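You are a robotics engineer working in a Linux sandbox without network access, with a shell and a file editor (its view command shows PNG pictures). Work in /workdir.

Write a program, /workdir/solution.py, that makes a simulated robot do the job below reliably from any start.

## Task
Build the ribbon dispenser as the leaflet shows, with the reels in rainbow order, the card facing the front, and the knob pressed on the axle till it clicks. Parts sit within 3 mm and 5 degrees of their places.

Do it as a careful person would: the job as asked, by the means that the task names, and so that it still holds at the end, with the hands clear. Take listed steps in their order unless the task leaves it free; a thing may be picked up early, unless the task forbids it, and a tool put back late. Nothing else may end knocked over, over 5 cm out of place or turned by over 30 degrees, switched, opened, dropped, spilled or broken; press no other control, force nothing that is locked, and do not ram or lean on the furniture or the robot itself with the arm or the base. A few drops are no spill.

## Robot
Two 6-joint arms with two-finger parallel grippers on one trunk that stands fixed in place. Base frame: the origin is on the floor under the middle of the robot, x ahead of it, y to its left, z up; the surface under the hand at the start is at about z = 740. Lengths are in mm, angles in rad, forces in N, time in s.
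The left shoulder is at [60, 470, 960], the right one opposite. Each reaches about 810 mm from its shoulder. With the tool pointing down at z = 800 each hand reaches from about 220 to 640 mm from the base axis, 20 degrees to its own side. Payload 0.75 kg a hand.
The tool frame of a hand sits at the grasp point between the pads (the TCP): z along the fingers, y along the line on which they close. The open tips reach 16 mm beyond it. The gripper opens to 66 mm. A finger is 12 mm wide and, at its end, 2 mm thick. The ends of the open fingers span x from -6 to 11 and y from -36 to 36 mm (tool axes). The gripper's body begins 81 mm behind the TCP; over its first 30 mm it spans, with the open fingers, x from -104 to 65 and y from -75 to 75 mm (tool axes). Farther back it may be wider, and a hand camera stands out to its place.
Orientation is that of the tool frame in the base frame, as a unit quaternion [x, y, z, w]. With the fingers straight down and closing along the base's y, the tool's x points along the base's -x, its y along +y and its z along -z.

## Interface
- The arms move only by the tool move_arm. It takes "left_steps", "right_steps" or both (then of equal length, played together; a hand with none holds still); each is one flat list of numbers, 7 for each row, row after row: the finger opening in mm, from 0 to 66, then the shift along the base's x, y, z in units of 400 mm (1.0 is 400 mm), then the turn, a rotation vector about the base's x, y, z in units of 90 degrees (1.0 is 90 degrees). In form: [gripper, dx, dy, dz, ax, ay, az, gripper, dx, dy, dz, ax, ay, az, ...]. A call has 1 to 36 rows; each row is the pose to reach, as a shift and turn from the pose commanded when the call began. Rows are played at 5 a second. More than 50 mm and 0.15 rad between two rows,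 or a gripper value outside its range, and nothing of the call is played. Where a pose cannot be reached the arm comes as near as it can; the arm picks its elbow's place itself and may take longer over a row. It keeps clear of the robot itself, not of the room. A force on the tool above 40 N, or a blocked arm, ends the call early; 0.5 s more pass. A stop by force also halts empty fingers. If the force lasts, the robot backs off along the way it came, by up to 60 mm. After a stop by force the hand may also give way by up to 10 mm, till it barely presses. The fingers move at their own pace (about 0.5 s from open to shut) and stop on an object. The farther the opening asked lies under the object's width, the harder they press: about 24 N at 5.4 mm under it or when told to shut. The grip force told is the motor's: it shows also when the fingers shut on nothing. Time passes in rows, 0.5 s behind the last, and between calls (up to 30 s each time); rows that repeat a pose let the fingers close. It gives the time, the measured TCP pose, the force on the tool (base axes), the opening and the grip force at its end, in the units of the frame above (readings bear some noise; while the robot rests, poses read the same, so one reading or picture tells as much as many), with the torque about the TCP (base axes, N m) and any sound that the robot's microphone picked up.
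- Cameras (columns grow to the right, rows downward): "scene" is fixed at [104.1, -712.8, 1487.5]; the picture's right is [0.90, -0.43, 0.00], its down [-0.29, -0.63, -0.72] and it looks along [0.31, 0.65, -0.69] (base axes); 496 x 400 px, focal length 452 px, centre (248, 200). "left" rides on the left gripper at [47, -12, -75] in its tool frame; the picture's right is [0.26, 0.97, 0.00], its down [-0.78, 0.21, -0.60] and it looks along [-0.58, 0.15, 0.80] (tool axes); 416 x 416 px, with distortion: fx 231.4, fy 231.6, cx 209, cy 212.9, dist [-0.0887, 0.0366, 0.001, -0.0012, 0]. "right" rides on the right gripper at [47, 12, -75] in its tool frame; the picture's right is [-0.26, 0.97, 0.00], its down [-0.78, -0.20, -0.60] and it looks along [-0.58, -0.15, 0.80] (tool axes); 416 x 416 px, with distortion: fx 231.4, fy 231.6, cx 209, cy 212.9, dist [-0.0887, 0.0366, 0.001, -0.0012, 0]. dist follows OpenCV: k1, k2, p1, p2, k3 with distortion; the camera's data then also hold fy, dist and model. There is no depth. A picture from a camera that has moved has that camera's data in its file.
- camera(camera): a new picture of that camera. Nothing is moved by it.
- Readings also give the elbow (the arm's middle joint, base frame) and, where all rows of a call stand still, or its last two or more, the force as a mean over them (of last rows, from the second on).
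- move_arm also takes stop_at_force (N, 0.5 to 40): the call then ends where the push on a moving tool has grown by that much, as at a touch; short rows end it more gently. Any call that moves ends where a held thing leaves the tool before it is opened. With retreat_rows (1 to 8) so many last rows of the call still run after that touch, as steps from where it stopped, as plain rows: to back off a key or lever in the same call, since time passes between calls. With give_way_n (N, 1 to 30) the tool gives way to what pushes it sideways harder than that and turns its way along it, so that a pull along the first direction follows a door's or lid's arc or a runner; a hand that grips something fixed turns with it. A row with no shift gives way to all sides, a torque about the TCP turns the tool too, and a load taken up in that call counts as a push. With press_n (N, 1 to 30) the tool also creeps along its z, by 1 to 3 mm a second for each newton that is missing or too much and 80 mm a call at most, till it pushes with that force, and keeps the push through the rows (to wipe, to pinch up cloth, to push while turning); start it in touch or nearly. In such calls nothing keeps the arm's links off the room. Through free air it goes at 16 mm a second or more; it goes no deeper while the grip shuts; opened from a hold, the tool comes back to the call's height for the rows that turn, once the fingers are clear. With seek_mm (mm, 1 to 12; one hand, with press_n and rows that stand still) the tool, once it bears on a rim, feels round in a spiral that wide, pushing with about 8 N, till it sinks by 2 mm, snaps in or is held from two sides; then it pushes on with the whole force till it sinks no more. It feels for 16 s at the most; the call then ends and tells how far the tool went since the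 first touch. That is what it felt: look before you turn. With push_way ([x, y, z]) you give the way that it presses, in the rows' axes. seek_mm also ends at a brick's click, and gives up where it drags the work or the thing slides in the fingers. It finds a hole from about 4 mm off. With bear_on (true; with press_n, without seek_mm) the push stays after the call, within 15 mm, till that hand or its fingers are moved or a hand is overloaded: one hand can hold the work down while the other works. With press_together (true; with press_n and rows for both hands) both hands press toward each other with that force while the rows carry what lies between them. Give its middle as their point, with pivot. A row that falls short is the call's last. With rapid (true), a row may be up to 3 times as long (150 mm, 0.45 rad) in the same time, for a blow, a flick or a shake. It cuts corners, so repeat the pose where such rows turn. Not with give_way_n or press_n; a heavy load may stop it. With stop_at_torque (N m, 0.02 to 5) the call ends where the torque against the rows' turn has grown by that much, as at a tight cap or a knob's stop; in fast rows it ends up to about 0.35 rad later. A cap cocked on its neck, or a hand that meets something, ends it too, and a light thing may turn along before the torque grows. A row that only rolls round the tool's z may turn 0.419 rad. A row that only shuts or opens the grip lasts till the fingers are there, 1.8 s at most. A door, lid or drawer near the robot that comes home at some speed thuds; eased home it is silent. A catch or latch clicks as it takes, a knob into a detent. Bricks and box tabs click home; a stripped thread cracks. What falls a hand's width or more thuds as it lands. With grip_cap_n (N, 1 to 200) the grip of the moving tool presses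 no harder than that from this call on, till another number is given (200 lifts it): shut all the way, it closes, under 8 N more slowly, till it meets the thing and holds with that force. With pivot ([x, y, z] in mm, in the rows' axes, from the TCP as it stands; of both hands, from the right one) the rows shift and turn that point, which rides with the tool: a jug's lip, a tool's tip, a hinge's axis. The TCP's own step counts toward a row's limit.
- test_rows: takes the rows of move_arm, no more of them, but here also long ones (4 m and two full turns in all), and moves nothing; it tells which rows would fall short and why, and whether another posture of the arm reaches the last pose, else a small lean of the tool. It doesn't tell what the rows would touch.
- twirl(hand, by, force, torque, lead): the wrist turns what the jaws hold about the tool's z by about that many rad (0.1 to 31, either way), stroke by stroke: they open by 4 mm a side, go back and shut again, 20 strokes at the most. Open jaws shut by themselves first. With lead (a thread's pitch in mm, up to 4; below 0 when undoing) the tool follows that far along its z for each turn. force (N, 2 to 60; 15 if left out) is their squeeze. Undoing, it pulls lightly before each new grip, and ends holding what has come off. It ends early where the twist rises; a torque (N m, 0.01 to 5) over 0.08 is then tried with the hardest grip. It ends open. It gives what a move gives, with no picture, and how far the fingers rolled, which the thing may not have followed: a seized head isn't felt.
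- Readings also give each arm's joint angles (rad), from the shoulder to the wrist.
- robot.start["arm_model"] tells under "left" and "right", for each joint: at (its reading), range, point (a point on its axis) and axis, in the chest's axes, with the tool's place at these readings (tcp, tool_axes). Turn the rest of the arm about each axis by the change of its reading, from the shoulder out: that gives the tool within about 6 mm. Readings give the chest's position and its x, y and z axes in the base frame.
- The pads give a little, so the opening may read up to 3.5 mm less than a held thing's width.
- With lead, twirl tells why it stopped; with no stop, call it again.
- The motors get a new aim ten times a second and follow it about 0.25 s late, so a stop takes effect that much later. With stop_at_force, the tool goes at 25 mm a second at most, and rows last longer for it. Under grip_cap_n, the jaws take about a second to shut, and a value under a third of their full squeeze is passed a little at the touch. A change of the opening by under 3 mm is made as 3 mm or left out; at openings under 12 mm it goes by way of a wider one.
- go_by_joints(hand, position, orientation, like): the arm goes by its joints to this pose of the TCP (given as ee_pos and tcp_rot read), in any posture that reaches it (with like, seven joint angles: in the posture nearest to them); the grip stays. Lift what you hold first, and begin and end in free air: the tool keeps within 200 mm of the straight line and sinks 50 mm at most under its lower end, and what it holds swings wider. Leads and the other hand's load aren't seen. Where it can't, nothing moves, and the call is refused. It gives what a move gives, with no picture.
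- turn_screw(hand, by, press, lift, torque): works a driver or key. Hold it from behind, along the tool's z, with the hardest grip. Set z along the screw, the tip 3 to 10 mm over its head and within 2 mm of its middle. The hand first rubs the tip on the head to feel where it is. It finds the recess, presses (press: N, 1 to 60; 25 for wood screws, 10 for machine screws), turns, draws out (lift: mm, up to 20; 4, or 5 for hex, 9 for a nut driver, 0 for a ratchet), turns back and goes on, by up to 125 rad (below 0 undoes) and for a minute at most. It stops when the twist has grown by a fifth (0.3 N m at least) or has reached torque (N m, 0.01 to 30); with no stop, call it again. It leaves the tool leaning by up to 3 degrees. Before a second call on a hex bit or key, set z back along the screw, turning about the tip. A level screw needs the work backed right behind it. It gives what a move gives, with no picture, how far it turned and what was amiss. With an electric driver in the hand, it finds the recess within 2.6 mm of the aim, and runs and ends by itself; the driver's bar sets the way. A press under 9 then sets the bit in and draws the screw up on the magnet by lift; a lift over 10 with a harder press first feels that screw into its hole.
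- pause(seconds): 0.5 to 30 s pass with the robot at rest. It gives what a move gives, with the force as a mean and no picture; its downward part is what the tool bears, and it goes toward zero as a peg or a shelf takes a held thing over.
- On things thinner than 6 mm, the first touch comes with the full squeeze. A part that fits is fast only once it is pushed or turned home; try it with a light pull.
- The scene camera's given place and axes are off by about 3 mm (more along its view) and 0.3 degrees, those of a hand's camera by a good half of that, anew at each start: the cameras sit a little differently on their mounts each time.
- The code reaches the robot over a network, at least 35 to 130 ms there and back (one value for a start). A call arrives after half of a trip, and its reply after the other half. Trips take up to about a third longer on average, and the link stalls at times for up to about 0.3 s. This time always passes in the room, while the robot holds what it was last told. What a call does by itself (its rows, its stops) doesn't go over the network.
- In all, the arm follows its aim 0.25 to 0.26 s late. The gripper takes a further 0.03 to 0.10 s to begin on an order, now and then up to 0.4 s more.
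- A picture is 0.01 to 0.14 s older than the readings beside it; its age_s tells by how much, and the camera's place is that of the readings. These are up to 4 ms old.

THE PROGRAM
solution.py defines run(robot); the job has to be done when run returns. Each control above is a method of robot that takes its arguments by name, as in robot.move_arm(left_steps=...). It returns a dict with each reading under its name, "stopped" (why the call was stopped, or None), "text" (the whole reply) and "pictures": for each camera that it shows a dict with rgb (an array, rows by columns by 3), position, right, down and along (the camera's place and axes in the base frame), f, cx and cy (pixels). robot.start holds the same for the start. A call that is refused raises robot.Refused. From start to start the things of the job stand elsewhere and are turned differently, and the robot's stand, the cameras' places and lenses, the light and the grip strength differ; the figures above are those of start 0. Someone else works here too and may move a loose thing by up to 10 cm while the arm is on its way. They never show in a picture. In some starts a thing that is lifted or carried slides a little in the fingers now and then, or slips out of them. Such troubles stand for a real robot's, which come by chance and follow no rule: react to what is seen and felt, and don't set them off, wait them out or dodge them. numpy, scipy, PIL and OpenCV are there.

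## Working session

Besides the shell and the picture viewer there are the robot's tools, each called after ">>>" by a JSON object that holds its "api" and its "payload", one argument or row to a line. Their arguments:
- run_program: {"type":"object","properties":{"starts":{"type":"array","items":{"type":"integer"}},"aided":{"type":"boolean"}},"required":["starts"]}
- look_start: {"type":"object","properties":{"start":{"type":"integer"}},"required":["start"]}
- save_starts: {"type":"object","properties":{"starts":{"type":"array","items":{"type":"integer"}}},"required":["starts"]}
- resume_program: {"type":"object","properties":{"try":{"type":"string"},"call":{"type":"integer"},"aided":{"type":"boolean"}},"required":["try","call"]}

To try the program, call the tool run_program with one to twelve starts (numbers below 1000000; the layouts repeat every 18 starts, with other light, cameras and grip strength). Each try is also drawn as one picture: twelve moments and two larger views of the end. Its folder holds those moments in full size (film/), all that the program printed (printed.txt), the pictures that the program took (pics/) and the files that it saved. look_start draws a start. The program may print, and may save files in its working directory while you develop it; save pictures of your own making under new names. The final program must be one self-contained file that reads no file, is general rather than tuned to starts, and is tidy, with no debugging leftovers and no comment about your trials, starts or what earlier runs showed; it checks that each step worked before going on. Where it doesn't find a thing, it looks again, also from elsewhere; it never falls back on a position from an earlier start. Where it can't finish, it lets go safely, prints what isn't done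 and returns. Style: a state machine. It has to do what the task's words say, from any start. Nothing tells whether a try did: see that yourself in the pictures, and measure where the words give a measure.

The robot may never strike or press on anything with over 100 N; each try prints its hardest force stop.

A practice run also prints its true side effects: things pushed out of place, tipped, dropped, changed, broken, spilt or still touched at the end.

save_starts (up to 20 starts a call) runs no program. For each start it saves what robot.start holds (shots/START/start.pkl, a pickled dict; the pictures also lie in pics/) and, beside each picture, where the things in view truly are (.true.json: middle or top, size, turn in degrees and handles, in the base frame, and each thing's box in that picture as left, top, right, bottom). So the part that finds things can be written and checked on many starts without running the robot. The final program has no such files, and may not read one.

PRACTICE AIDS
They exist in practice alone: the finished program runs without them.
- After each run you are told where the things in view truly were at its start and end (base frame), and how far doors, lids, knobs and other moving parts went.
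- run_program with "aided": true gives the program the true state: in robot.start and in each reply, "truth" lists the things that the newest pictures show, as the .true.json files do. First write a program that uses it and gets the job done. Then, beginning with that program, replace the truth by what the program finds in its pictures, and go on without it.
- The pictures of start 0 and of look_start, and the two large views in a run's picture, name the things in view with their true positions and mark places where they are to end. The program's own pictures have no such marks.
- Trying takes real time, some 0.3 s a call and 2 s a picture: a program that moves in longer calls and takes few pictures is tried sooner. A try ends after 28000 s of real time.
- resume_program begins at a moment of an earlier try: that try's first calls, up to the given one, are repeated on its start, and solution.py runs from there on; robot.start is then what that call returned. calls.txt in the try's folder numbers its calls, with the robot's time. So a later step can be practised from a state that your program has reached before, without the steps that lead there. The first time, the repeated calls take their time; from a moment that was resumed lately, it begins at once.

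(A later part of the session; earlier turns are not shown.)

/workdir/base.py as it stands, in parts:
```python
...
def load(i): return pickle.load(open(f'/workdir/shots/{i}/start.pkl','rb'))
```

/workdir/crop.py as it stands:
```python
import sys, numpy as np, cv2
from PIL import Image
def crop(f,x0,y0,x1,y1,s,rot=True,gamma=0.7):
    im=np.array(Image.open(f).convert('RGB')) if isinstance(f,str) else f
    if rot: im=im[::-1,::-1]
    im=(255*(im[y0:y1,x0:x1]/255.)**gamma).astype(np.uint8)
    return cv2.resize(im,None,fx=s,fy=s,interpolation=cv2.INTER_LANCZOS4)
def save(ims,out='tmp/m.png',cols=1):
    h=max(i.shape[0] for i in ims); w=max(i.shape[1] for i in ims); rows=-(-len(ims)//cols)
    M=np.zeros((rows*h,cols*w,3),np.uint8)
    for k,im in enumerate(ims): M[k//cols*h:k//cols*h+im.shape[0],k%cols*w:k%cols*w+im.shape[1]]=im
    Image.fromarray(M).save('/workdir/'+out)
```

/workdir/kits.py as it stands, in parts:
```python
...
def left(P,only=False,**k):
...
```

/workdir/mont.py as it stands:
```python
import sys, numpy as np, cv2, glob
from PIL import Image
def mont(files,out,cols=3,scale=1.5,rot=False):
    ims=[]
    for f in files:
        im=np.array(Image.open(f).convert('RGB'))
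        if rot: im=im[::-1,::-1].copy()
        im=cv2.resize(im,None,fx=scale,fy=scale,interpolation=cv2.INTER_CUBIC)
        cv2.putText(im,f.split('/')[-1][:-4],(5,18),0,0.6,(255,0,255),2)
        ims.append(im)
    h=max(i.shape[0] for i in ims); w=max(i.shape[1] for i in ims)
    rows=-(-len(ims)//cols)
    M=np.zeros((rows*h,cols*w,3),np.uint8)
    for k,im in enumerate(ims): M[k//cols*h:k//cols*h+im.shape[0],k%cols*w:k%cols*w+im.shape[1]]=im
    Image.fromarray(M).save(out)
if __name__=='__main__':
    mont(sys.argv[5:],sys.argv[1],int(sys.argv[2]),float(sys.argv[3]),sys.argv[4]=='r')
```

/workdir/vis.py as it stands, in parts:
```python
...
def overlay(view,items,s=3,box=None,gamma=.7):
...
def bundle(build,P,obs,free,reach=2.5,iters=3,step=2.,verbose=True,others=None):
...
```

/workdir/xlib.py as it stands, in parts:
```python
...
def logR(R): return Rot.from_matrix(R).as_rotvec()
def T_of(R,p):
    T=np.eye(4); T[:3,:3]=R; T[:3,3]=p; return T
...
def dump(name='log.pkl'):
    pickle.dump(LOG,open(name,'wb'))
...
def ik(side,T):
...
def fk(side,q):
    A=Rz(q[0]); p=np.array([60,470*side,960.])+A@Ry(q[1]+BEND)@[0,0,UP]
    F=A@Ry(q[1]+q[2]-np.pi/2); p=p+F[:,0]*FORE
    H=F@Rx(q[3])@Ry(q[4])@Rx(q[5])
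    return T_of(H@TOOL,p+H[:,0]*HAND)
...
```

```bash
cd /workdir && cat > t12.py <<'E'
from kits import *
from crop import *
import sys
LP,RP,out=pickle.load(open('tmp/kobs3.pkl','rb'))
LP.update(ct=.8,k2=9.5,cs1=33,cs2=31,cz=35,kcx=10,kcz=9,gx=47.5); RP.update(ar0=2.,w3=16,z3=67.,w4=7,z2=48.8,ar=4)
n=sys.argv[1]; b,P={'left':(left,LP),'right':(right,RP)}[n]
O=out[n]
fixed=('gy','gx','rz','rr','dp','z4','dh','tw','rb') 
free=[k for k in P if k not in fixed]
for reach in (3,2,1.5): bundle(b,P,O,free,reach,2,2.,reach==1.5)
M=b(P); pickle.dump((P,O),open(f'tmp/k_{n}.pkl','wb'))
def cr(k,box,s): 
    x0,y0,x1,y1=box; return overlay(O[k][0],[(M,O[k][1])],s,(416-x1,416-y1,416-x0,416-y0))
if n=='left': save([cr(2,(120,245,250,375),4),cr(20,(145,245,285,385),4),cr(23,(150,270,230,350),7),cr(13,(170,270,250,350),7),cr(19,(125,265,245,385),4),cr(25,(150,280,280,410),4)],'tmp/m.png',3)
else: save([cr(8,(140,190,260,310),5),cr(12,(180,230,320,370),4),cr(8,(220,280,330,370),5),cr(10,(100,285,240,395),4),cr(5,(210,260,300,350),6),cr(11,(20,240,240,416),3)],'tmp/m2.png',3)
E
export OMP_NUM_THREADS=1 OPENBLAS_NUM_THREADS=1; python3 t12.py left & python3 t12.py right; wait
```

```text
{'x0': -229.76, 'x1': 49.77, 'y0': -139.8, 'y1': 139.84, 'hm': 6.82, 'dt': 1.51, 'dw': 25.99, 'z1': 15.91, 'z2': 48.82, 'w3': 14.66, 'z3': 68.74, 'w4': 7.37, 'dr': 5.81, 'hx': 21.55, 'hy': 4.65, 'hz': 15.84, 'ax': -90.61, 'az': 23.19, 'ar': 3.77, 'a0': 120.99, 'a1': 118.58, 'ar0': 1.38, 'a2': -102.94, 'a3': -118.54, 'a4': -121.01, 'kr': 10.83, 'kr2': 8.12, 'vy': 60.91, 'vw': 3.94, 'vx': 7.05, 'vz': 24.15, 'vc': 0.89, 'bx': -164.93, 'by': -0.0, 'bl': 105.97, 'bw': 6.07, 'b0': 15.83, 'b1': 23.98, 'bh': 100.04, 'br': 2.99, 'ry': 60.01, 'rw': 3.86, 'rx': 11.89} q [0.82 0.89 0.91 0.96] weak ['z1', 'z2', 'w3',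 'z3', 'a1', 'ar0', 'a4', 'kr2', 'vz', 'bl', 'b0', 'b1']
{'x0': -178.37, 'x1': 101.26, 'y0': -134.75, 'y1': 144.88, 'hm': 6.96, 'rw': 7.08, 'fw': 5.97, 'l1': 19.02, 'l2': 10.99, 'l3': 7.88, 'hx': 22.05, 'hy': 10.78, 'hz': 13.99, 'cx': -132.3, 'cy': 61.22, 'cl': 27.31, 'ct': 0.28, 'cz': 35.0, 'chx': 2.88, 'chy': 30.41, 'chz': 15.98, 'cs1': 34.04, 'cs2': 31.7, 'csy': 25.18, 'kx': -132.77, 'ky': -64.67, 'kz': 18.15, 'kr': 10.99, 'k0': -10.37, 'k1': 7.17, 'k2': 9.69, 'kr2': 8.43, 'kh': 4.37, 'kcx': 10.0, 'kcy': 6.76, 'kcz': 10.1} q [0.84 0.89 0.92 0.97] weak ['cl', 'cz', 'cs1', 'cs2', 'csy', 'ky', 'k0', 'k1', 'k2', 'kh', 'kcx', 'kcy', 'kcz']
```

View /workdir/tmp/m.png

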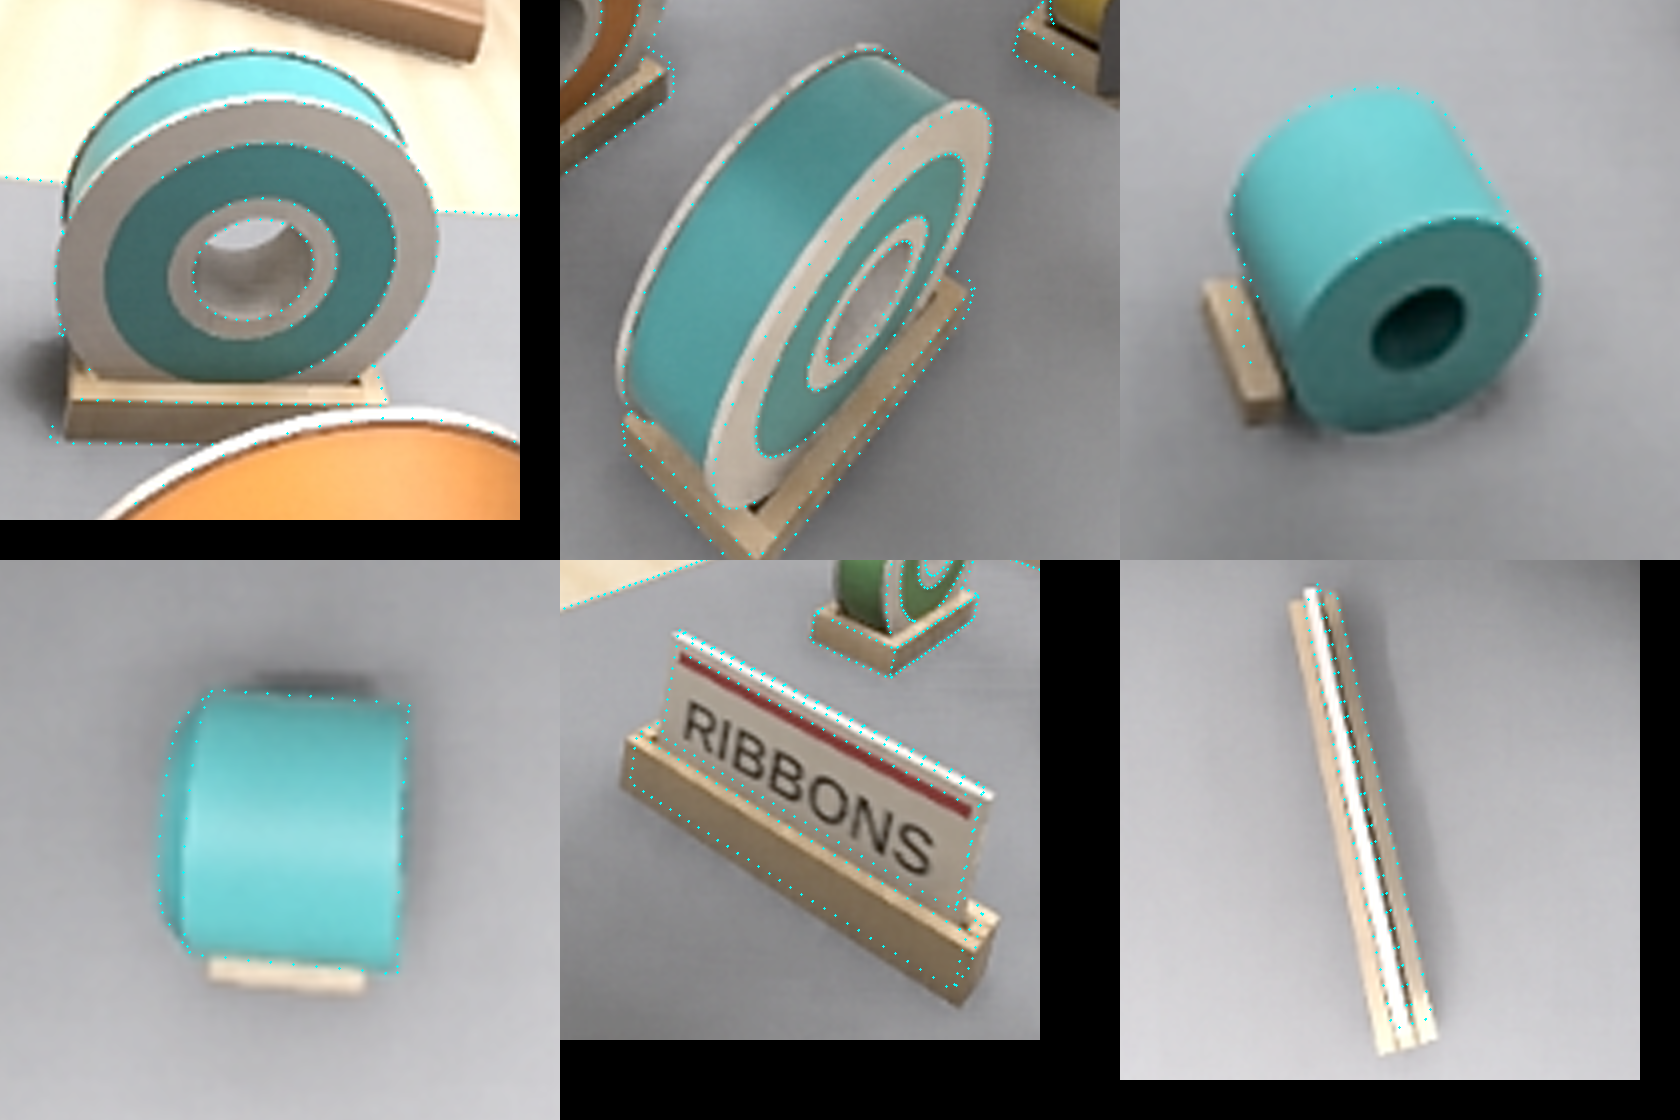

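View /workdir/tmp/m2.png

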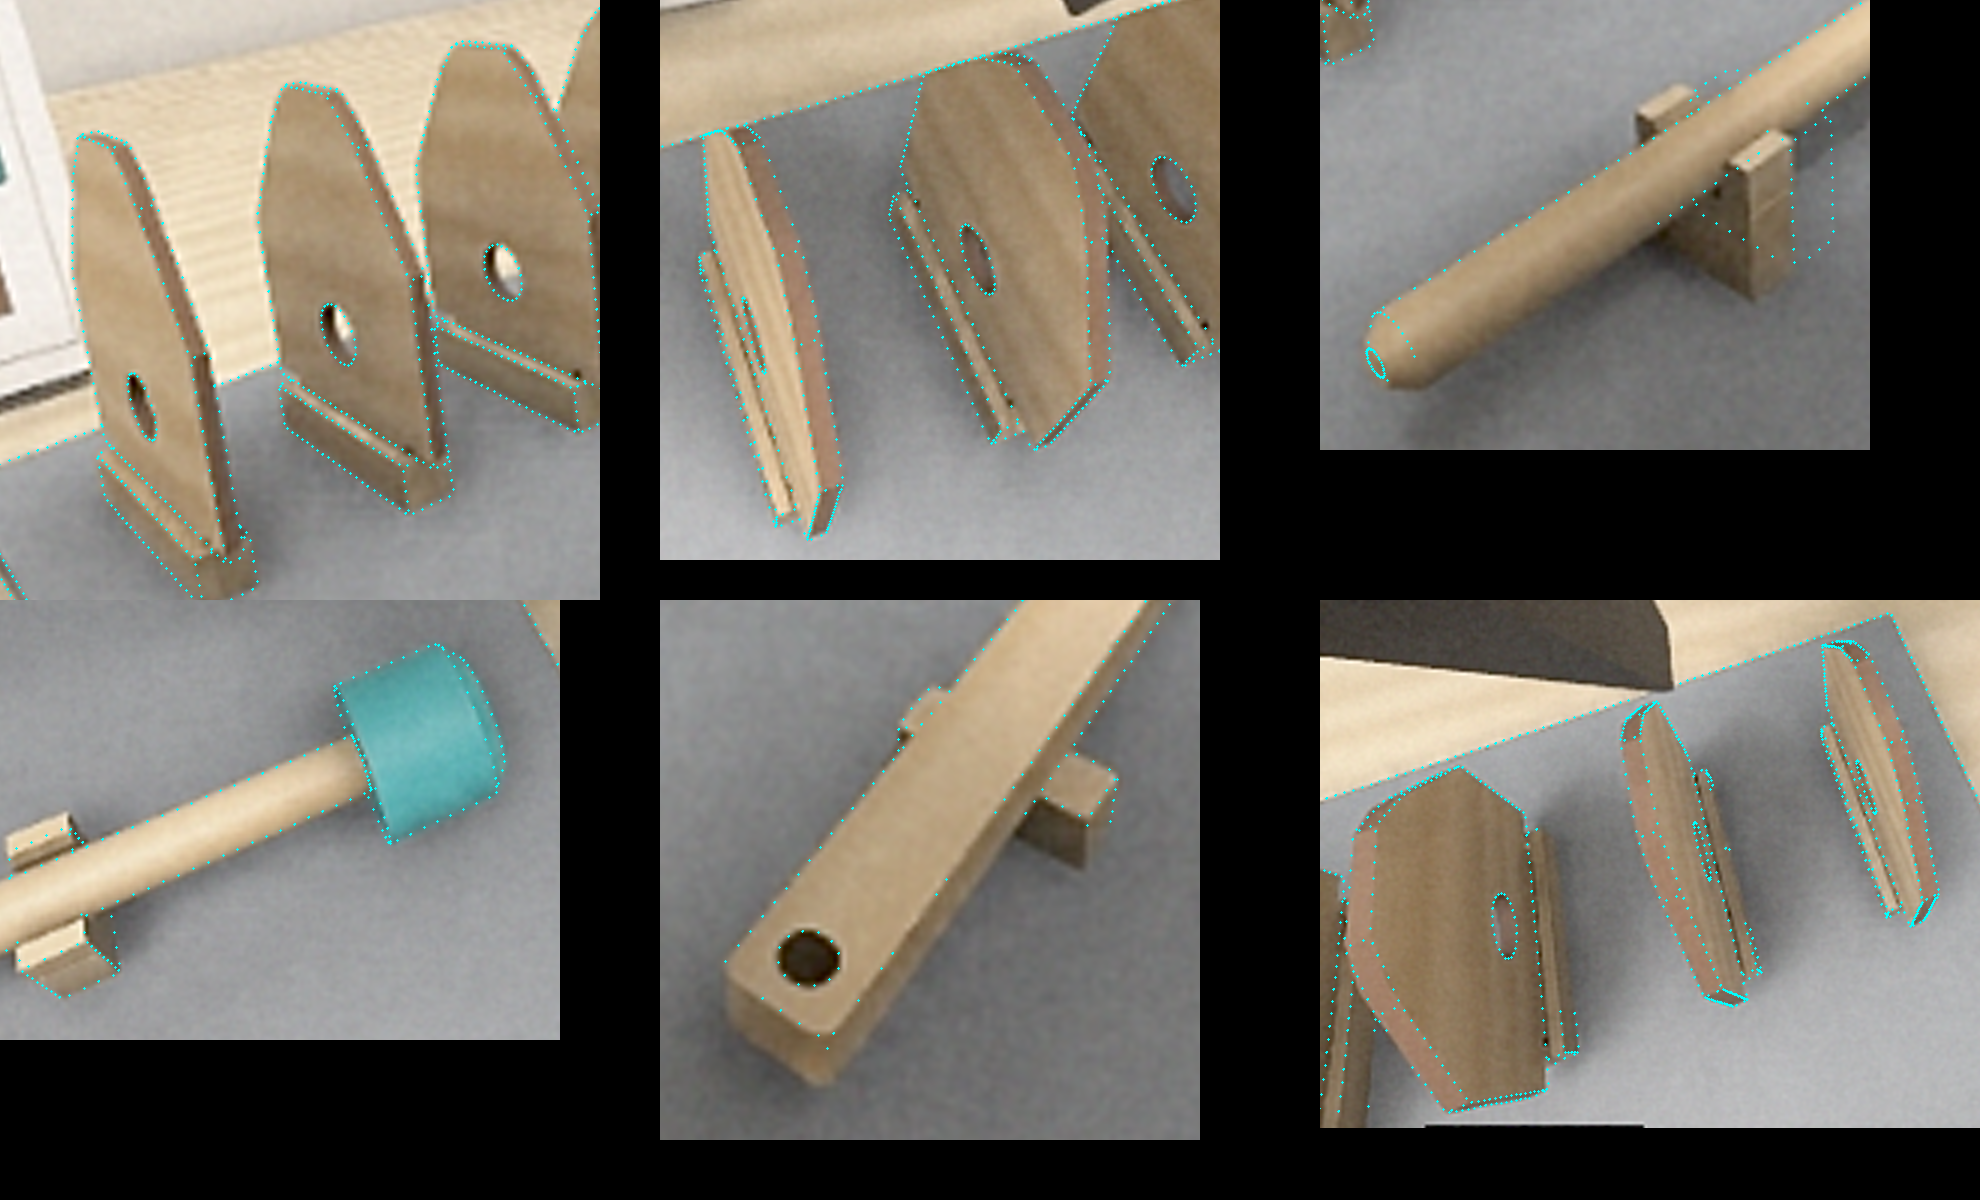

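```bash
cd /workdir && cat > t13.py <<'E'
from kits import *
from crop import *
import sys, models
n=sys.argv[1]
if n=='left':
    P,O=pickle.load(open('tmp/k_left.pkl','rb')); P.update(cx=-133.5,ct=1,chx=4.3,chy=31.5,cy=61.5,cl=27.5,cs1=32.3,cs2=29.8,kcx=13,kcy=7)
    free='cx cy cl ct cz chx chy chz cs1 cs2 csy kcx kcy kcz k0 k1 k2 ky'.split()
    for reach in (2.5,1.5): bundle(left,P,O,free,reach,2,2.,reach==1.5)
    M=left(P)
    def cr(k,box,s): 
        x0,y0,x1,y1=box; return overlay(O[k][0],[(M,O[k][1])],s,(416-x1,416-y1,416-x0,416-y0))
    save([cr(19,(125,265,245,385),4),cr(25,(150,280,280,410),4),cr(12,(160,280,290,360),4)],'tmp/m.png',3)
    P,O=pickle.load(open('tmp/k_right.pkl','rb')); P.update(vy=64.5,vc=4.5)
    for reach in (2.5,1.5): bundle(right,P,O,'vy vc vw vx vz ar ax az a0'.split(),reach,2,2.,reach==1.5)
else:
    P,O=pickle.load(open('tmp/obs2.pkl','rb')); print(len(O))
    for k in P: P[k]*=25/25.1
    P.update(p=25.,px=100.)
    free=[k for k in P if k not in ('p','px','hb')]
    for reach in (2,1.5): bundle(models.stand,P,O,free,reach,2,2.,reach==1.5)
    print(P['hb']); pickle.dump((P,O),open('tmp/obs3.pkl','wb'))
E
export OMP_NUM_THREADS=1 OPENBLAS_NUM_THREADS=1; python3 t13.py left & python3 t13.py stand; wait
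```

```text
56
{'xi': 95.27, 'xo': 105.34, 'yc': 20.96, 'wy': 29.98, 'zs': 49.53, 'w2': 25.07, 'z2': 61.57, 'w3': 12.03, 'zt': 69.67, 'zh': 38.73, 'r1': 18.56, 'r2': 22.84, 'zr': 20.49, 'ro': 3.3, 'zrt': 24.75, 'py': -25.05, 'ps': 5.87, 'zp': 27.54, 'zpin': 38.7, 'sx': 31.43, 'sy': -47.02, 'sw': 4.28, 'zsl': 20.78, 'rt': 1.51, 'zrs': 22.16, 'rh': 4.5, 'rp': 2.42, 'zp2': 35.66, 'rp2': 1.56, 'bx': 107.61, 'by': 54.59, 'si': 2.12, 'sxi': 29.33, 'zb': 0.01} q [0.83 0.87 0.89 0.96] weak ['zs', 'zp2']
13.687269614593738
{'cx': -133.46, 'cy': 60.57, 'cl': 27.53, 'ct': 0.98, 'cz': 35.02, 'chx': 3.99, 'chy': 31.38, 'chz': 15.8, 'cs1': 33.11, 'cs2': 31.03, 'csy': 25.55, 'kcx': 12.53, 'kcy': 6.83, 'kcz': 10.14, 'k0': -9.92, 'k1': 7.62, 'k2': 10.13, 'ky': -65.12} q [0.84 0.91 0.93 0.96] weak ['cl', 'chy', 'cs1', 'cs2', 'csy', 'kcy', 'kcz', 'k0', 'k1', 'k2', 'ky']
{'vy': 64.89, 'vc': 4.88, 'vw': 3.96, 'vx': 7.1, 'vz': 24.3, 'ar': 3.77, 'ax': -90.61, 'az': 23.19, 'a0': 120.99} q [0.83 0.89 0.91 0.96] weak ['vz']
```

View /workdir/tmp/m.png

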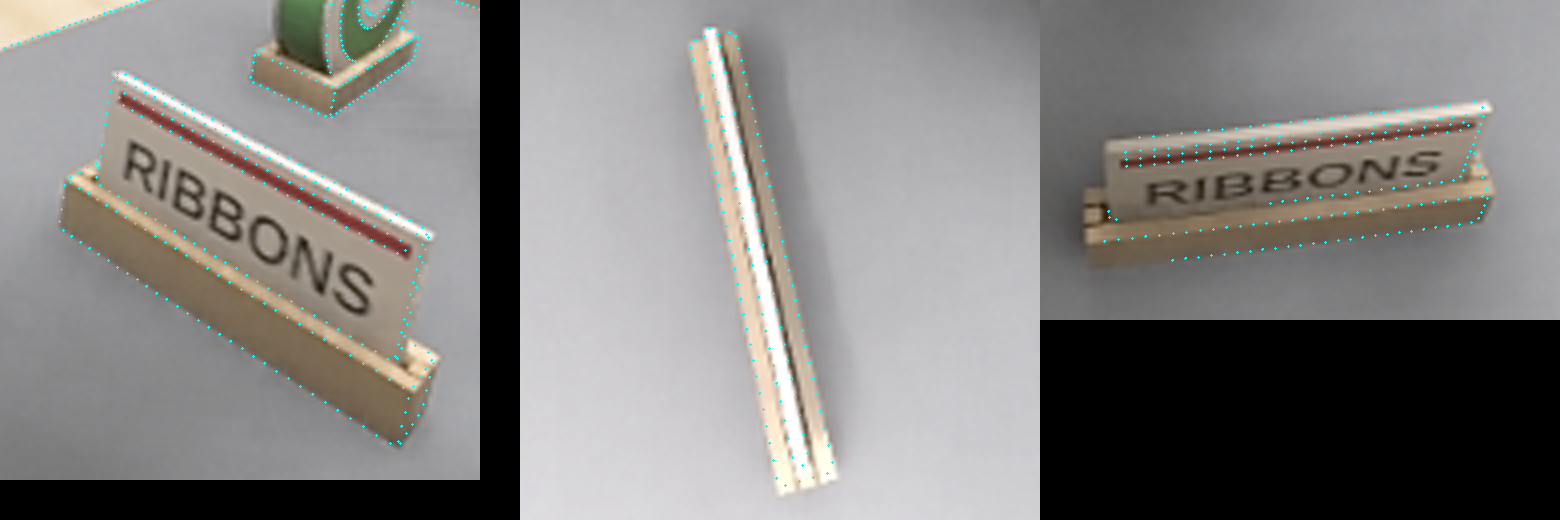

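```bash
cd /workdir && python3 mont.py tmp/m2.png 6 0.62 n $(for i in $(seq 0 17); do echo shots/$i/pics/000_scene.png; done) && for i in $(seq 0 17); do python3 - <<E
import json,numpy as np
tr=json.load(open('shots/$i/pics/000_scene.true.json'))['things']
f=lambda n:[t for t in tr if n in t['name']]
print($i,[(t['centre'][:2],t['yaw']) for t in f('stand')],len(f('reel')),np.round(np.mean([t['centre'][:2] for t in f('reel')],0)) if f('reel') else '',[t['yaw'] for t in f('reel')][:1],len(f('divider')),np.round(np.mean([t['centre'][:2] for t in f('divider')],0)) if f('divider') else '',[t['yaw'] for t in f('divider')][:1])
E
done
```

```text
0 [([409.0, -47.0], 149.0)] 8 [467. 302.] [179.0] 7 [ 529. -326.] [2.0]
1 [([499.0, -89.0], -166.0)] 8 [538. 178.] [180.0] 7 [ 562. -373.] [0.0]
2 [([435.0, -125.0], -22.0)] 8 [478. 180.] [-180.0] 7 [ 526. -395.] [3.0]
3 [([503.0, -91.0], -154.0)] 8 [526. 189.] [-178.0] 7 [ 574. -358.] [-2.0]
4 [([540.0, -135.0], -82.0)] 8 [524. 144.] [-180.0] 7 [ 585. -424.] [3.0]
5 [([514.0, 79.0], 3.0)] 8 [535. 382.] [178.0] 7 [ 569. -244.] [2.0]
6 [([444.0, -39.0], -62.0)] 8 [482. 250.] [-178.0] 7 [ 515. -320.] [1.0]
7 [([412.0, -81.0], 105.0)] 8 [425. 231.] [175.0] 7 [ 473. -367.] [4.0]
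8 [([437.0, -110.0], 54.0)] 8 [477. 189.] [-177.0] 7 [ 522. -413.] [-4.0]
9 [([484.0, -16.0], 57.0)] 8 [486. 258.] [-179.0] 7 [ 533. -328.] [2.0]
10 [([546.0, 30.0], -159.0)] 8 [574. 360.] [-176.0] 7 [ 627. -291.] [1.0]
11 [([409.0, 12.0], 161.0)] 8 [418. 300.] [179.0] 7 [ 467. -310.] [-2.0]
12 [([478.0, 65.0], 34.0)] 8 [534. 374.] [180.0] 7 [ 573. -219.] [-5.0]
13 [([385.0, -105.0], 38.0)] 8 [422. 178.] [179.0] 7 [ 463. -457.] [0.0]
14 [([425.0, -132.0], 55.0)] 8 [473. 160.] [179.0] 7 [ 525. -448.] [-1.0]
15 [([512.0, -54.0], -11.0)] 8 [582. 238.] [-179.0] 7 [ 627. -315.] [-7.0]
16 [([444.0, 34.0], -56.0)] 8 [478. 315.] [-180.0] 7 [ 533. -265.] [-4.0]
17 [([493.0, -130.0], 162.0)] 8 [538. 174.] [-178.0] 7 [ 581. -378.] [2.0]
```

View /workdir/tmp/m2.png

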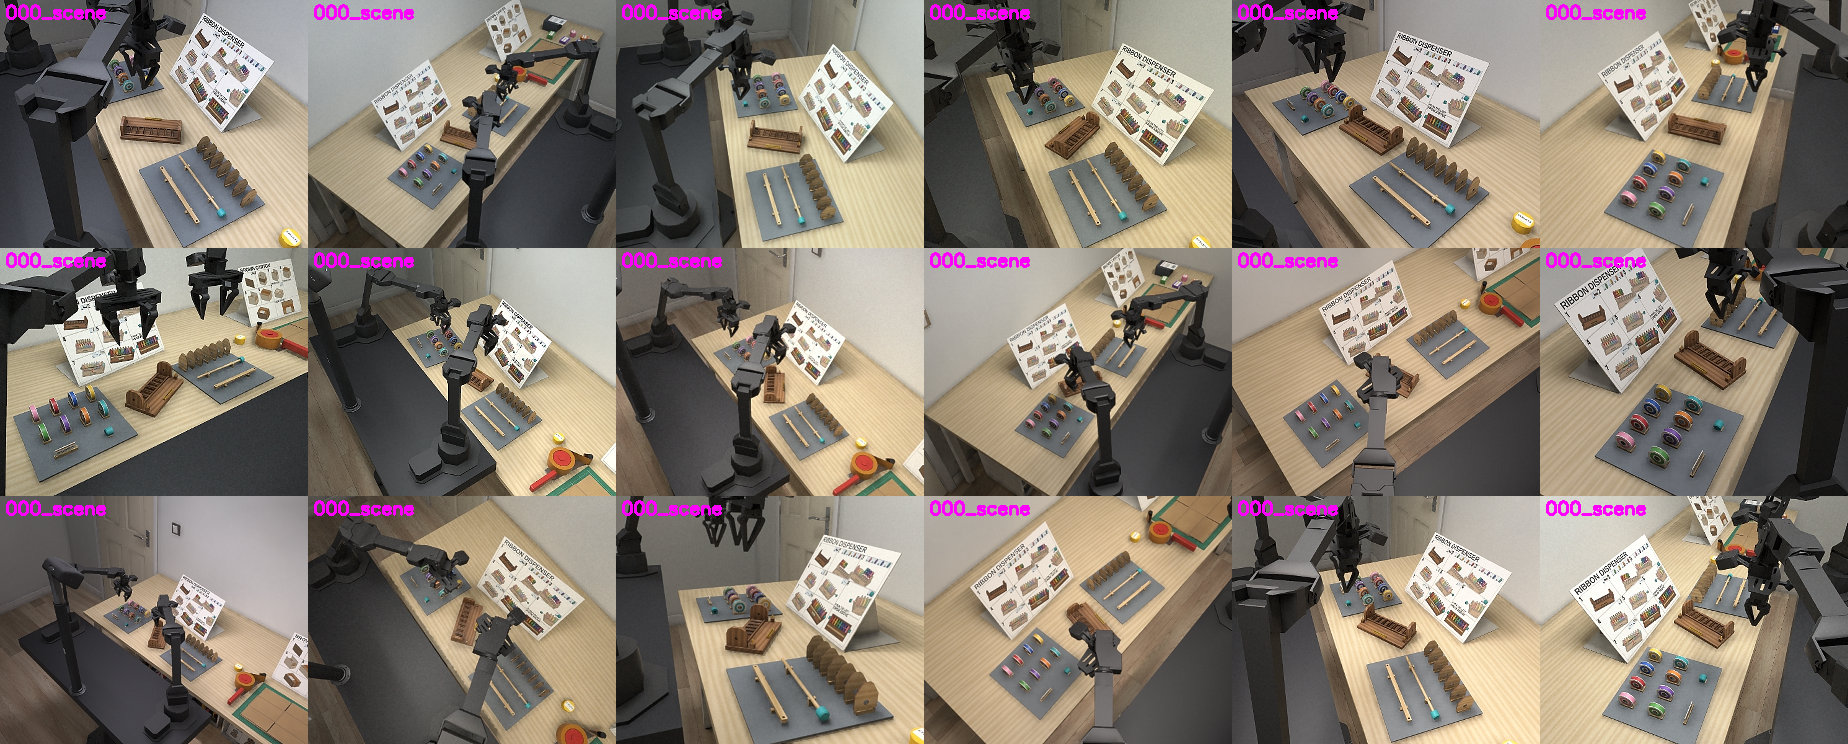

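```bash
cd /workdir && cat > t14.py <<'E'
from xlib import *
np.set_printoptions(suppress=True,linewidth=200,precision=3)
def readT(r,n): return T_of(Rot.from_quat(r[n+'_tcp_rot']).as_matrix(),r[n+'_ee_pos'])
def jac(side,q):
    T=fk(side,q); return np.array([np.r_[(fk(side,q+e*1e-5)[:3,3]-T[:3,3])*1e2,logR(fk(side,q+e*1e-5)[:3,:3]@T[:3,:3].T)*1e5] for e in np.eye(6)]).T
for f in ('008_start17','005_start6'):
  L=pickle.load(open(f'runs/{f}/log.pkl','rb'))
  for n,side in (('left',1),('right',-1)):
    E=[];TQ=[]
    for l in L:
        if l[1]==n and l[0] not in('hand','self'):
            r=l[3]; q=ik(side,readT(r,n))[0]; qc=ik(side,l[4])[0]
            E.append(qc-q); TQ.append(jac(side,q).T@np.r_[r[n+'_wrist_force'],r[n+'_ft_torque']])
    E=np.array(E);TQ=np.array(TQ)
    if len(E)<3: continue
    print(f,n,'err mean',E.mean(0)*1e3,'std',E.std(0)*1e3); print(' tq mean',TQ.mean(0),'std',TQ.std(0)); print(' slope',[ (round(np.polyfit(E[:,j],TQ[:,j],1)[0],1),round(np.corrcoef(E[:,j],TQ[:,j])[0,1],2)) for j in range(6)])
print(L[3][3]['text'])
E
python3 t14.py; cat e4.py e5.py; head -60 runs/006_start2/printed.txt
```

```text
008_start17 left err mean [ -1.416   9.585  -0.509  -2.528 -17.851   2.61 ] std [ 7.716 21.47  23.684 20.724 25.255 19.848]
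 tq mean [ 0.115 -1.342 -1.425  0.027 -0.285 -0.   ] std [0.441 1.04  1.314 0.231 1.113 0.032]
 slope [(np.float64(-10.5), np.float64(-0.18)), (np.float64(-24.6), np.float64(-0.51)), (np.float64(-6.1), np.float64(-0.11)), (np.float64(-0.0), np.float64(-0.0)), (np.float64(2.5), np.float64(0.06)), (np.float64(-0.1), np.float64(-0.08))]
008_start17 right err mean [  4.253   6.995   2.054  -8.114 -12.236   7.373] std [ 4.984 21.217 20.807 12.894 19.88  13.115]
 tq mean [ 0.016 -1.511 -1.504  0.014 -0.343  0.009] std [0.307 1.067 1.282 0.196 0.796 0.026]
 slope [(np.float64(-10.2), np.float64(-0.16)), (np.float64(-25.4), np.float64(-0.5)), (np.float64(-12.9), np.float64(-0.21)), (np.float64(-0.9), np.float64(-0.06)), (np.float64(14.0), np.float64(0.35)), (np.float64(-0.0), np.float64(-0.03))]
005_start6 left err mean [ -5.418   4.788   3.423   9.937 -17.714  -7.381] std [ 6.113 20.069 24.636 16.357 24.771 16.058]
 tq mean [ 0.132 -1.871 -1.775 -0.003 -0.581  0.002] std [0.494 1.123 1.564 0.239 1.273 0.03 ]
 slope [(np.float64(-4.5), np.float64(-0.06)), (np.float64(-18.0), np.float64(-0.32)), (np.float64(-14.0), np.float64(-0.22)), (np.float64(-5.5), np.float64(-0.38)), (np.float64(15.9), np.float64(0.31)), (np.float64(-0.8), np.float64(-0.41))]
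t: 22.3
left_ee_pos: [423.4, 10.7, 848.6]
left_tcp_rot: [0.873, 0.457, -0.156, 0.067]
left_wrist_force: [3.7, -3.8, 3.7]
left_mean force: [2.65, -2.62, 3.17]
left_ft_torque: [0.25, 0.04, -0.05]
left_grip_width: 66.0
left_finger_force: 0.0
left_joint angles: [0.789, 0.951, 0.0, 0.782, 0.344, 1.382, -1.45]
left_elbow: [257.0, 271.9, 1086.1]
right_ee_pos: [301.3, -400.1, 1050.1]
right_tcp_rot: [0.003, 1.0, 0.004, -0.005]
right_wrist_force: [4.7, 1.6, 0.9]
right_mean force: [3.43, 1.47, 0.29]
right_ft_torque: [-0.05, 0.11, 0.01]
right_grip_width: 66.0
right_finger_force: 0.0
right_joint angles: [0.274, -0.349, 0.0, 1.962, 0.01, 1.539, 0.279]
right_elbow: [14.9, -483.0, 1262.1]
left joints allow a turn about the tool's z of: [1.571, -4.363]
chest position: [0.0, 0.1, 960.0]
chest axes: [[1.0, 0.0, 0.0], [0.0, 1.0, 0.0], [0.0, 0.0, 1.0]]
def run(robot):
    L=Arm(robot,'left'); R=Arm(robot,'right')
    st=[t for t in robot.start['truth'] if t['name']=='ribbon stand'][0]
    jgo(L,T_of(DOWN,[300,400,1050])); jgo(R,T_of(DOWN,[300,-400,1050]))
    A=R; side=-1
    T=T_of(orient(30,10),[st['centre'][0]+20,st['centre'][1],870]); jgo(A,T); shot(A,'first')
    q0=ik(side,T)[0]; amp=np.array([.025,.035,.045,.07,.07,.07])
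    ramp=np.r_[np.arange(0,1.01,.2),np.arange(.9,-1.01,-.1),np.arange(-.9,.51,.1)]
    for a in ramp:
        play(A,[fk(side,q0+amp*a)]*3); shot(A,'ramp')
    robot.pause(seconds=5); play(A,[A.cmd]); shot(A,'pause')
    for sg in (1,-1):
      for hold in (1,2,3):
        P=[fk(side,q0+sg*amp*.6*a*(-1)**k) for k,a in enumerate(np.linspace(.9,0,10)) for _ in range(hold)]
        P2=[]; prev=A.cmd
        try: play(A,[fk(side,q0)]+P+[fk(side,q0)]); shot(A,'dither%d'%hold)
        except robot.Refused as e: print(e)
    dump()
def run(robot):
    L=Arm(robot,'left'); R=Arm(robot,'right')
    jgo(L,T_of(DOWN,[300,400,1050]))
    A=R; side=-1
    T=T_of(orient(0,10),[450,-125,900]); jgo(A,T)
    q0=ik(side,T)[0]; amp=np.array([.025,.035,.045,.07,.07,.07])
    def do(P,tag,**k):
        play(A,P,**k); LOG.append((tag,A.cmd.copy(),A.last))
    for k in range(12): do([T]*2,'same')
    for a in np.r_[np.arange(0,.8,.02),np.arange(.8,0,-.02)]: do([fk(side,q0+amp*a)],'fine')
    for k in range(8):
        do([fk(side,q0+amp*a) for a in np.r_[np.linspace(0,-1,5),np.linspace(-1,0,5)]]+[T],'fast')
    for k in range(8):
        do([fk(side,q0+amp*a) for a in np.r_[np.linspace(0,-1,5),np.linspace(-1,0,25)]]+[T],'slow')
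    for k in range(8):
        d=np.array([.008,.03,.012,.012,.012,.008])*(-1)**k
        do([fk(side,q0+d*a*(-1)**j) for j,a in enumerate(np.linspace(1,0,10)) for _ in range(2)]+[T],'dither')
    for k in range(30):
        P=T.copy(); P[1,3]+=.3*min(k,30-k); do([P]*2,'y')
    dump()
row 3 steps farther than a row can; nothing moved
row 4 steps farther than a row can; nothing moved
row 5 steps farther than a row can; nothing moved
row 3 steps farther than a row can; nothing moved
row 4 steps farther than a row can; nothing moved
row 5 steps farther than a row can; nothing moved
```

```bash
cd /workdir && cat > t15.py <<'E'
from xlib import *
np.set_printoptions(suppress=True,linewidth=200,precision=1)
def readT(r,n): return T_of(Rot.from_quat(r[n+'_tcp_rot']).as_matrix(),r[n+'_ee_pos'])
def jac(side,q):
    T=fk(side,q); return np.array([np.r_[(fk(side,q+e*1e-5)[:3,3]-T[:3,3])*1e2,logR(fk(side,q+e*1e-5)[:3,:3]@T[:3,:3].T)*1e5] for e in np.eye(6)]).T
L=pickle.load(open('runs/007_start11/log.pkl','rb')); n='right'; side=-1
q0=ik(side,L[0][1])[0]
for k,(tag,c,r) in enumerate(L):
    if tag=='fine' and k%3 or tag=='y' and k%3 or tag=='same' and k%4: continue
    q=ik(side,readT(r,n))[0]; qc=ik(side,c)[0]
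    print(tag,r['t'],'q',(q-q0)*1e3,'e',(qc-q)*1e3,'tq',np.round(10*jac(side,q).T@np.r_[r[n+'_wrist_force'],r[n+'_ft_torque']]),'p',np.array(r[n+'_ee_pos'])-c[:3,3])
E
python3 t15.py
```

```text
same 5.7 q [  0.4 -17.4  12.6   9.1  -3.4   1.1] e [ -0.4  17.4 -12.6  -9.1   3.4  -1.1] tq [  5. -17. -11.   2.   1.   1.] p [-2.7  0.   5. ]
same 9.6 q [  0.5 -18.1  17.2   7.4  -5.9   2.2] e [ -0.5  18.1 -17.2  -7.4   5.9  -2.2] tq [ 3. -6. -3.  2.  2.  0.] p [-3.1 -0.7  4. ]
same 13.5 q [  0.4 -15.6  16.9   4.5  -8.3  -0.6] e [ -0.4  15.6 -16.9  -4.5   8.3   0.6] tq [  1. -15. -11.   1.   0.   1.] p [-2.4 -0.8  2.9]
fine 17.1 q [  0.2 -15.8  19.    4.4 -10.1  -0.5] e [ -0.2  15.8 -19.   -4.4  10.1   0.5] tq [  4. -13. -13.   1.  -3.   0.] p [-2.5 -1.   2.4]
fine 19.4 q [ -0.1 -15.9  22.    4.3 -13.   -0.4] e [  1.6  18.  -19.3  -0.1  17.2   4.6] tq [ -1. -19. -20.  -1.  -7.   0.] p [-0.3 -1.2  3.7]
fine 21.9 q [  2.  -14.6  27.5  13.   -8.1   4.6] e [  1.   18.8 -22.1  -4.6  16.5   3.8] tq [-5. -6.  8. -2.  7.  0.] p [-1.7 -1.   3.1]
fine 24.2 q [  3.5 -14.5  32.1  12.6  -9.6   8.6] e [  1.   20.8 -24.    0.   22.2   4. ] tq [ -5. -18. -19.  -2.  -7.   0.] p [-0.6 -1.1  3.8]
fine 26.4 q [  3.8 -12.2  38.6  20.2  -5.7   8.4] e [  2.2  20.6 -27.8  -3.4  22.5   8.4] tq [  3. -11.  -9.   0.  -2.   0.] p [-1.4 -1.8  2.5]
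fine 28.9 q [ 6.  -7.9 37.6 18.6  7.4 20.7] e [  1.5  18.4 -24.1   2.4  13.6   0.3] tq [ 3.  6. 24.  2. 15. -1.] p [-1.4 -3.   2.4]
fine 31.2 q [ 7.3 -7.9 43.  24.5  4.7 20.2] e [  1.7  20.5 -26.8   0.7  20.5   5. ] tq [ -0. -14. -17.  -2.  -6.  -0.] p [-1.1 -2.3  2.7]
fine 33.5 q [ 9.1 -3.1 44.6 26.3 14.  21.3] e [  1.4  17.8 -25.7   3.1  15.4   8.1] tq [-4. -0.  9. -1.  7. -0.] p [-1.5 -3.1  1.6]
fine 35.8 q [ 9.7 -4.5 49.9 30.5 11.8 28.6] e [  2.3  21.3 -28.3   3.1  21.8   5. ] tq [ -6. -20. -23.  -4.  -7.  -0.] p [-0.7 -2.9  2.7]
fine 38.1 q [10.9 -3.8 54.6 37.9 13.6 35.3] e [  2.6  22.7 -30.3  -0.1  24.2   2.5] tq [  2. -12.  -9.   0.  -3.  -0.] p [-1.  -2.6  2.8]
fine 40.5 q [13.9 -0.2 54.1 41.4 22.  38.7] e [  1.1  21.2 -27.1   0.6  20.    3.3] tq [ -1. -17. -17.  -2.  -5.  -0.] p [-1.4 -2.2  2.9]
fine 42.8 q [14.3  0.2 59.4 46.1 23.4 39.5] e [  2.2  22.9 -29.7   0.1  22.8   6.7] tq [ -3. -11.  -6.  -1.   0.   0.] p [-1.1 -2.5  3. ]
fine 45.1 q [15.7  3.8 63.  49.3 27.7 47.9] e [  2.3  21.4 -30.6   1.1  22.7   2.5] tq [ -5. -21. -25.  -3.  -8.  -0.] p [-1.3 -3.   2. ]
fine 47.4 q [18.1  3.8 65.  55.6 31.3 51.9] e [  1.4  23.5 -29.9  -1.   23.3   2.7] tq [ 2. -9. -9.  0. -5.  0.] p [-1.5 -2.1  3.2]
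fine 49.7 q [17.6  4.8 66.9 55.7 31.3 49.5] e [  1.4  21.8 -32.7  -2.5  21.9   3.7] tq [ 1. -3. 13.  2.  9.  0.] p [-2.6 -2.7  1.6]
fine 52.2 q [17.8  6.1 63.6 52.7 33.4 50.6] e [ -0.3  18.4 -32.1  -3.7  15.6  -1.6] tq [-1.  8. 32.  0. 20.  0.] p [-4.3 -3.  -0. ]
fine 54.5 q [17.5  5.7 64.6 46.5 29.9 46.8] e [ -1.5  16.7 -35.8  -1.7  14.9  -2. ] tq [-1.  5. 23.  1. 16.  1.] p [-5.4 -3.8 -1.9]
fine 56.9 q [17.1  7.1 59.1 43.2 25.6 41.6] e [ -2.6  13.2 -33.   -2.6  15.   -1. ] tq [ 1.  6. 16.  2. 11.  0.] p [-5.5 -2.8 -2.8]
fine 59.1 q [14.1  6.6 56.5 35.4 21.5 39.5] e [ -1.1  11.6 -33.1   1.   14.9  -3.1] tq [0. 1. 7. 1. 7. 1.] p [-4.6 -4.  -3.7]
fine 61.4 q [13.7  6.9 54.5 33.8 18.8 33.8] e [ -2.2   9.2 -33.8  -1.6  13.4  -1.6] tq [-2.  3.  7.  0.  6.  0.] p [-5.8 -3.7 -5.2]
fine 64.0 q [12.   6.6 51.7 32.4 17.4 28.5] e [ -2.    7.4 -33.7  -4.4  10.6  -0.5] tq [ 1. 18. 29.  2. 15.  0.] p [-6.6 -3.9 -6.1]
fine 66.3 q [12.4  7.1 46.5 24.3  9.4 26.1] e [ -3.9   4.8 -31.2  -0.5  14.4  -2.3] tq [-2. 10. 23.  1. 13.  0.] p [-5.8 -2.6 -6.6]
fine 68.6 q [10.3  7.3 40.4 24.4  9.4 23.6] e [ -3.3   2.5 -27.8  -4.8  10.2  -4. ] tq [ 1. 15. 29.  3. 16.  1.] p [-6.1 -2.3 -7. ]
fine 70.9 q [ 7.7  6.6 39.4 20.   3.5 14.9] e [ -2.2   1.1 -29.5  -4.6  11.9   0.5] tq [ 0. 14. 14.  2.  5.  0.] p [-5.9 -2.9 -8.2]
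fine 73.2 q [ 7.5  6.1 38.2 13.8 -0.3 15.1] e [ -3.5  -0.5 -31.   -2.6  11.5  -3.9] tq [ 2.  8. 10.  2.  6.  1.] p [-6.5 -3.  -9.5]
fine 75.5 q [ 3.8  6.5 31.3 13.  -1.8  3.4] e [ -1.3  -3.  -26.8  -6.    8.8   3.6] tq [ 4. 16. 26.  3. 14.  0.] p [-5.8 -3.1 -9.7]
fine 77.8 q [ 3.3  6.6 24.1  5.3 -1.6  5.3] e [ -2.3  -5.2 -22.3  -2.5   4.4  -2.5] tq [ 1. 20. 29.  3. 14.  0.] p [-5.4 -2.9 -9.5]
fast 81.3 q [ -3.6 -18.5  17.3   1.9 -17.5  -5.3] e [  3.6  18.5 -17.3  -1.9  17.5   5.3] tq [ -2. -13. -14.  -2.  -6.  -0.] p [ 0.6 -1.3  4.6]
fast 84.1 q [ -5.1 -18.9  17.8   2.3 -21.  -10.6] e [  5.1  18.9 -17.8  -2.3  21.   10.6] tq [ -0. -15. -14.  -1.  -6.  -0.] p [ 1.4 -1.4  4.7]
fast 86.8 q [ -6.7 -19.8  22.4   2.3 -21.8 -10. ] e [  6.7  19.8 -22.4  -2.3  21.8  10. ] tq [ -2. -13. -17.  -2.  -9.  -1.] p [ 1.2 -2.8  3.8]
fast 89.6 q [ -3.3 -16.   12.9  -2.8 -14.   -1.6] e [  3.3  16.  -12.9   2.8  14.    1.6] tq [-4. -7. -2. -2. -1. -1.] p [ 1.4 -1.5  4.7]
fast 92.4 q [ -5.4 -16.6  15.9   2.4 -12.8  -9.5] e [  5.4  16.6 -15.9  -2.4  12.8   9.5] tq [ -1. -18. -19.  -3.  -9.  -1.] p [ 0.7 -2.4  3.9]
fast 95.1 q [ -5.4 -18.8  13.6   2.6 -14.   -9.7] e [  5.4  18.8 -13.6  -2.6  14.    9.7] tq [  1. -14. -16.  -1.  -8.  -1.] p [ 1.4 -1.7  5.8]
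fast 97.9 q [ -4.1 -17.9  13.1   0.5 -12.5  -3.8] e [  4.1  17.9 -13.1  -0.5  12.5   3.8] tq [ -2. -12.  -8.  -2.  -3.   0.] p [ 1.1 -1.6  5.5]
fast 100.7 q [ -5.3 -16.6  21.5   3.7 -22.7 -10.9] e [  5.3  16.6 -21.5  -3.7  22.7  10.9] tq [ -5. -13. -21.  -3. -12.  -0.] p [ 0.7 -1.9  2.4]
slow 107.4 q [ -3.8 -17.1  17.8   0.2 -15.   -2.9] e [  3.8  17.1 -17.8  -0.2  15.    2.9] tq [ -3. -19. -20.  -3.  -7.  -0.] p [ 0.4 -2.1  3.7]
slow 114.2 q [ -3.4 -18.3  21.2  -0.1 -17.1  -0.1] e [  3.4  18.3 -21.2   0.1  17.1   0.1] tq [-6. -4.  5. -2.  4.  0.] p [-0.1 -2.3  3.3]
slow 120.9 q [ -4.  -17.5  20.9   0.4 -18.   -6.8] e [  4.   17.5 -20.9  -0.4  18.    6.8] tq [  5. -20. -22.  -0.  -8.  -0.] p [ 0.2 -2.3  3. ]
slow 127.7 q [ -2.3 -19.2  20.1  -1.7 -19.3  -0.4] e [  2.3  19.2 -20.1   1.7  19.3   0.4] tq [ -3. -19. -21.  -2. -10.  -0.] p [ 0.3 -1.5  4.2]
slow 134.4 q [ -3.2 -19.3  18.6   1.8 -18.   -4.7] e [  3.2  19.3 -18.6  -1.8  18.    4.7] tq [  2. -22. -22.  -1.  -9.  -0.] p [ 0.3 -1.3  4.6]
slow 141.2 q [ -4.  -16.8  17.6   1.8 -13.9  -3.7] e [  4.   16.8 -17.6  -1.8  13.9   3.7] tq [-3. -1. 11. -0.  7. -0.] p [ 0.1 -2.1  3.5]
slow 148.0 q [ -4.1 -17.3  22.1   0.1 -13.4  -0.9] e [  4.1  17.3 -22.1  -0.1  13.4   0.9] tq [ 1.  0. 15.  1. 10. -0.] p [-0.6 -3.3  2.4]
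slow 154.7 q [ -2.5 -17.4  17.7  -4.5 -15.9  -1.9] e [  2.5  17.4 -17.7   4.5  15.9   1.9] tq [ -2. -19. -17.  -2.  -6.  -0.] p [ 0.7 -2.   4. ]
dither 159.5 q [ -1.9   0.7  22.4   2.7 -11.6  -0.7] e [  1.9  -0.7 -22.4  -2.7  11.6   0.7] tq [ 1.  1. -6.  0. -3. -0.] p [-2.8 -3.2 -7.1]
dither 164.3 q [ -0.   -4.5  25.1  -0.4 -15.   -3.7] e [  0.    4.5 -25.1   0.4  15.    3.7] tq [  1.  -8. -19.  -0.  -9.   0.] p [-2.9 -2.7 -5.1]
dither 169.0 q [ -2.7  -3.1  21.7   2.7 -13.   -1.7] e [  2.7   3.1 -21.7  -2.7  13.    1.7] tq [-1.  4.  3. -1. -0. -0.] p [-2.  -3.  -4.9]
dither 173.8 q [ -1.   -2.1  21.6  -0.3 -14.1  -4.8] e [  1.    2.1 -21.6   0.3  14.1   4.8] tq [-4.  1. -0. -2. -3.  0.] p [-2.1 -2.6 -5.3]
dither 178.6 q [ -0.8  -4.1  23.7  -0.5 -13.8  -0.5] e [  0.8   4.1 -23.7   0.5  13.8   0.5] tq [ 1.  5. 13.  1.  7. -0.] p [-2.5 -2.9 -4.9]
dither 183.3 q [ -0.3  -1.2  26.6   0.8 -15.1   1.9] e [  0.3   1.2 -26.6  -0.8  15.1  -1.9] tq [  0.  -4. -18.  -0. -11.  -0.] p [-3.4 -3.1 -7.3]
dither 188.1 q [ -1.4  -0.1  24.8   4.3 -14.9  -4.5] e [  1.4   0.1 -24.8  -4.3  14.9   4.5] tq [  3.  -5. -15.   1.  -8.   0.] p [-3.2 -2.8 -7.4]
dither 192.8 q [ -0.8  -0.3  23.2   1.  -15.9  -2.8] e [  0.8   0.3 -23.2  -1.   15.9   2.8] tq [ 4.  1.  0.  1. -2.  0.] p [-2.5 -2.5 -6.7]
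y 194.8 q [ -0.8  -0.   22.1   1.  -15.   -2.9] e [  1.2   0.8 -23.3  -1.1  15.6   3.3] tq [ 2.  4.  3.  1. -1.  0.] p [-2.4 -2.7 -6.5]
y 197.7 q [ -0.2   0.1  20.5  -0.6 -11.9   0. ] e [  1.9   2.9 -25.5   0.5  14.2   1.4] tq [ 3.  5.  6.  1.  0. -0.] p [-2.5 -3.7 -6.1]
y 200.6 q [ 0.7  0.9 17.2 -2.  -7.9  1.1] e [  2.3   4.2 -26.1   1.8  12.    1.6] tq [-3. 25. 38.  1. 17. -0.] p [-2.5 -4.4 -5.6]
y 203.4 q [  0.4  -0.4  17.   -0.4 -10.8  -1.8] e [  4.    7.7 -29.6   0.1  16.6   5.5] tq [-6. 16. 32. -1. 16. -0.] p [-2.1 -4.7 -4.8]
y 206.3 q [ 0.5  0.5 12.9 -0.2 -7.7 -2.1] e [  5.1   9.  -29.4  -0.1  15.3   6.9] tq [-5. 14. 27. -1. 14. -0.] p [-1.8 -5.2 -4.1]
y 209.2 q [ 2.4  2.4  7.3 -0.2 -3.7 -0.7] e [  3.6   7.9 -25.   -0.1  11.9   5.9] tq [-9. 12. 25. -2. 13. -0.] p [-1.9 -4.3 -3.4]
y 212.1 q [ 2.2  2.2  6.5  1.5 -4.3 -3.5] e [  2.5   5.8 -20.4  -1.8  10.8   7.6] tq [-0.  2. 12.  1.  8.  0.] p [-1.8 -3.  -3.1]
y 215.0 q [ 2.1  3.   5.2  1.5 -3.8 -3.8] e [  1.4   2.9 -15.3  -1.7   8.5   6.7] tq [ 3.  4. 10.  1.  6. -0.] p [-1.6 -2.  -3.1]
y 217.9 q [ 2.2  2.1  7.8  1.4 -5.5 -3.4] e [ -0.    1.6 -14.1  -1.6   8.4   5.2] tq [  6. -12. -21.   1. -11.  -0.] p [-1.9 -1.3 -3.4]
y 220.8 q [ 2.2  0.5 11.5  1.2 -7.5 -1. ] e [ -1.4   0.9 -14.   -1.2   8.7   1.7] tq [  1.  -8. -17.  -0.  -9.   0.] p [-2.3 -0.8 -3.7]
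```

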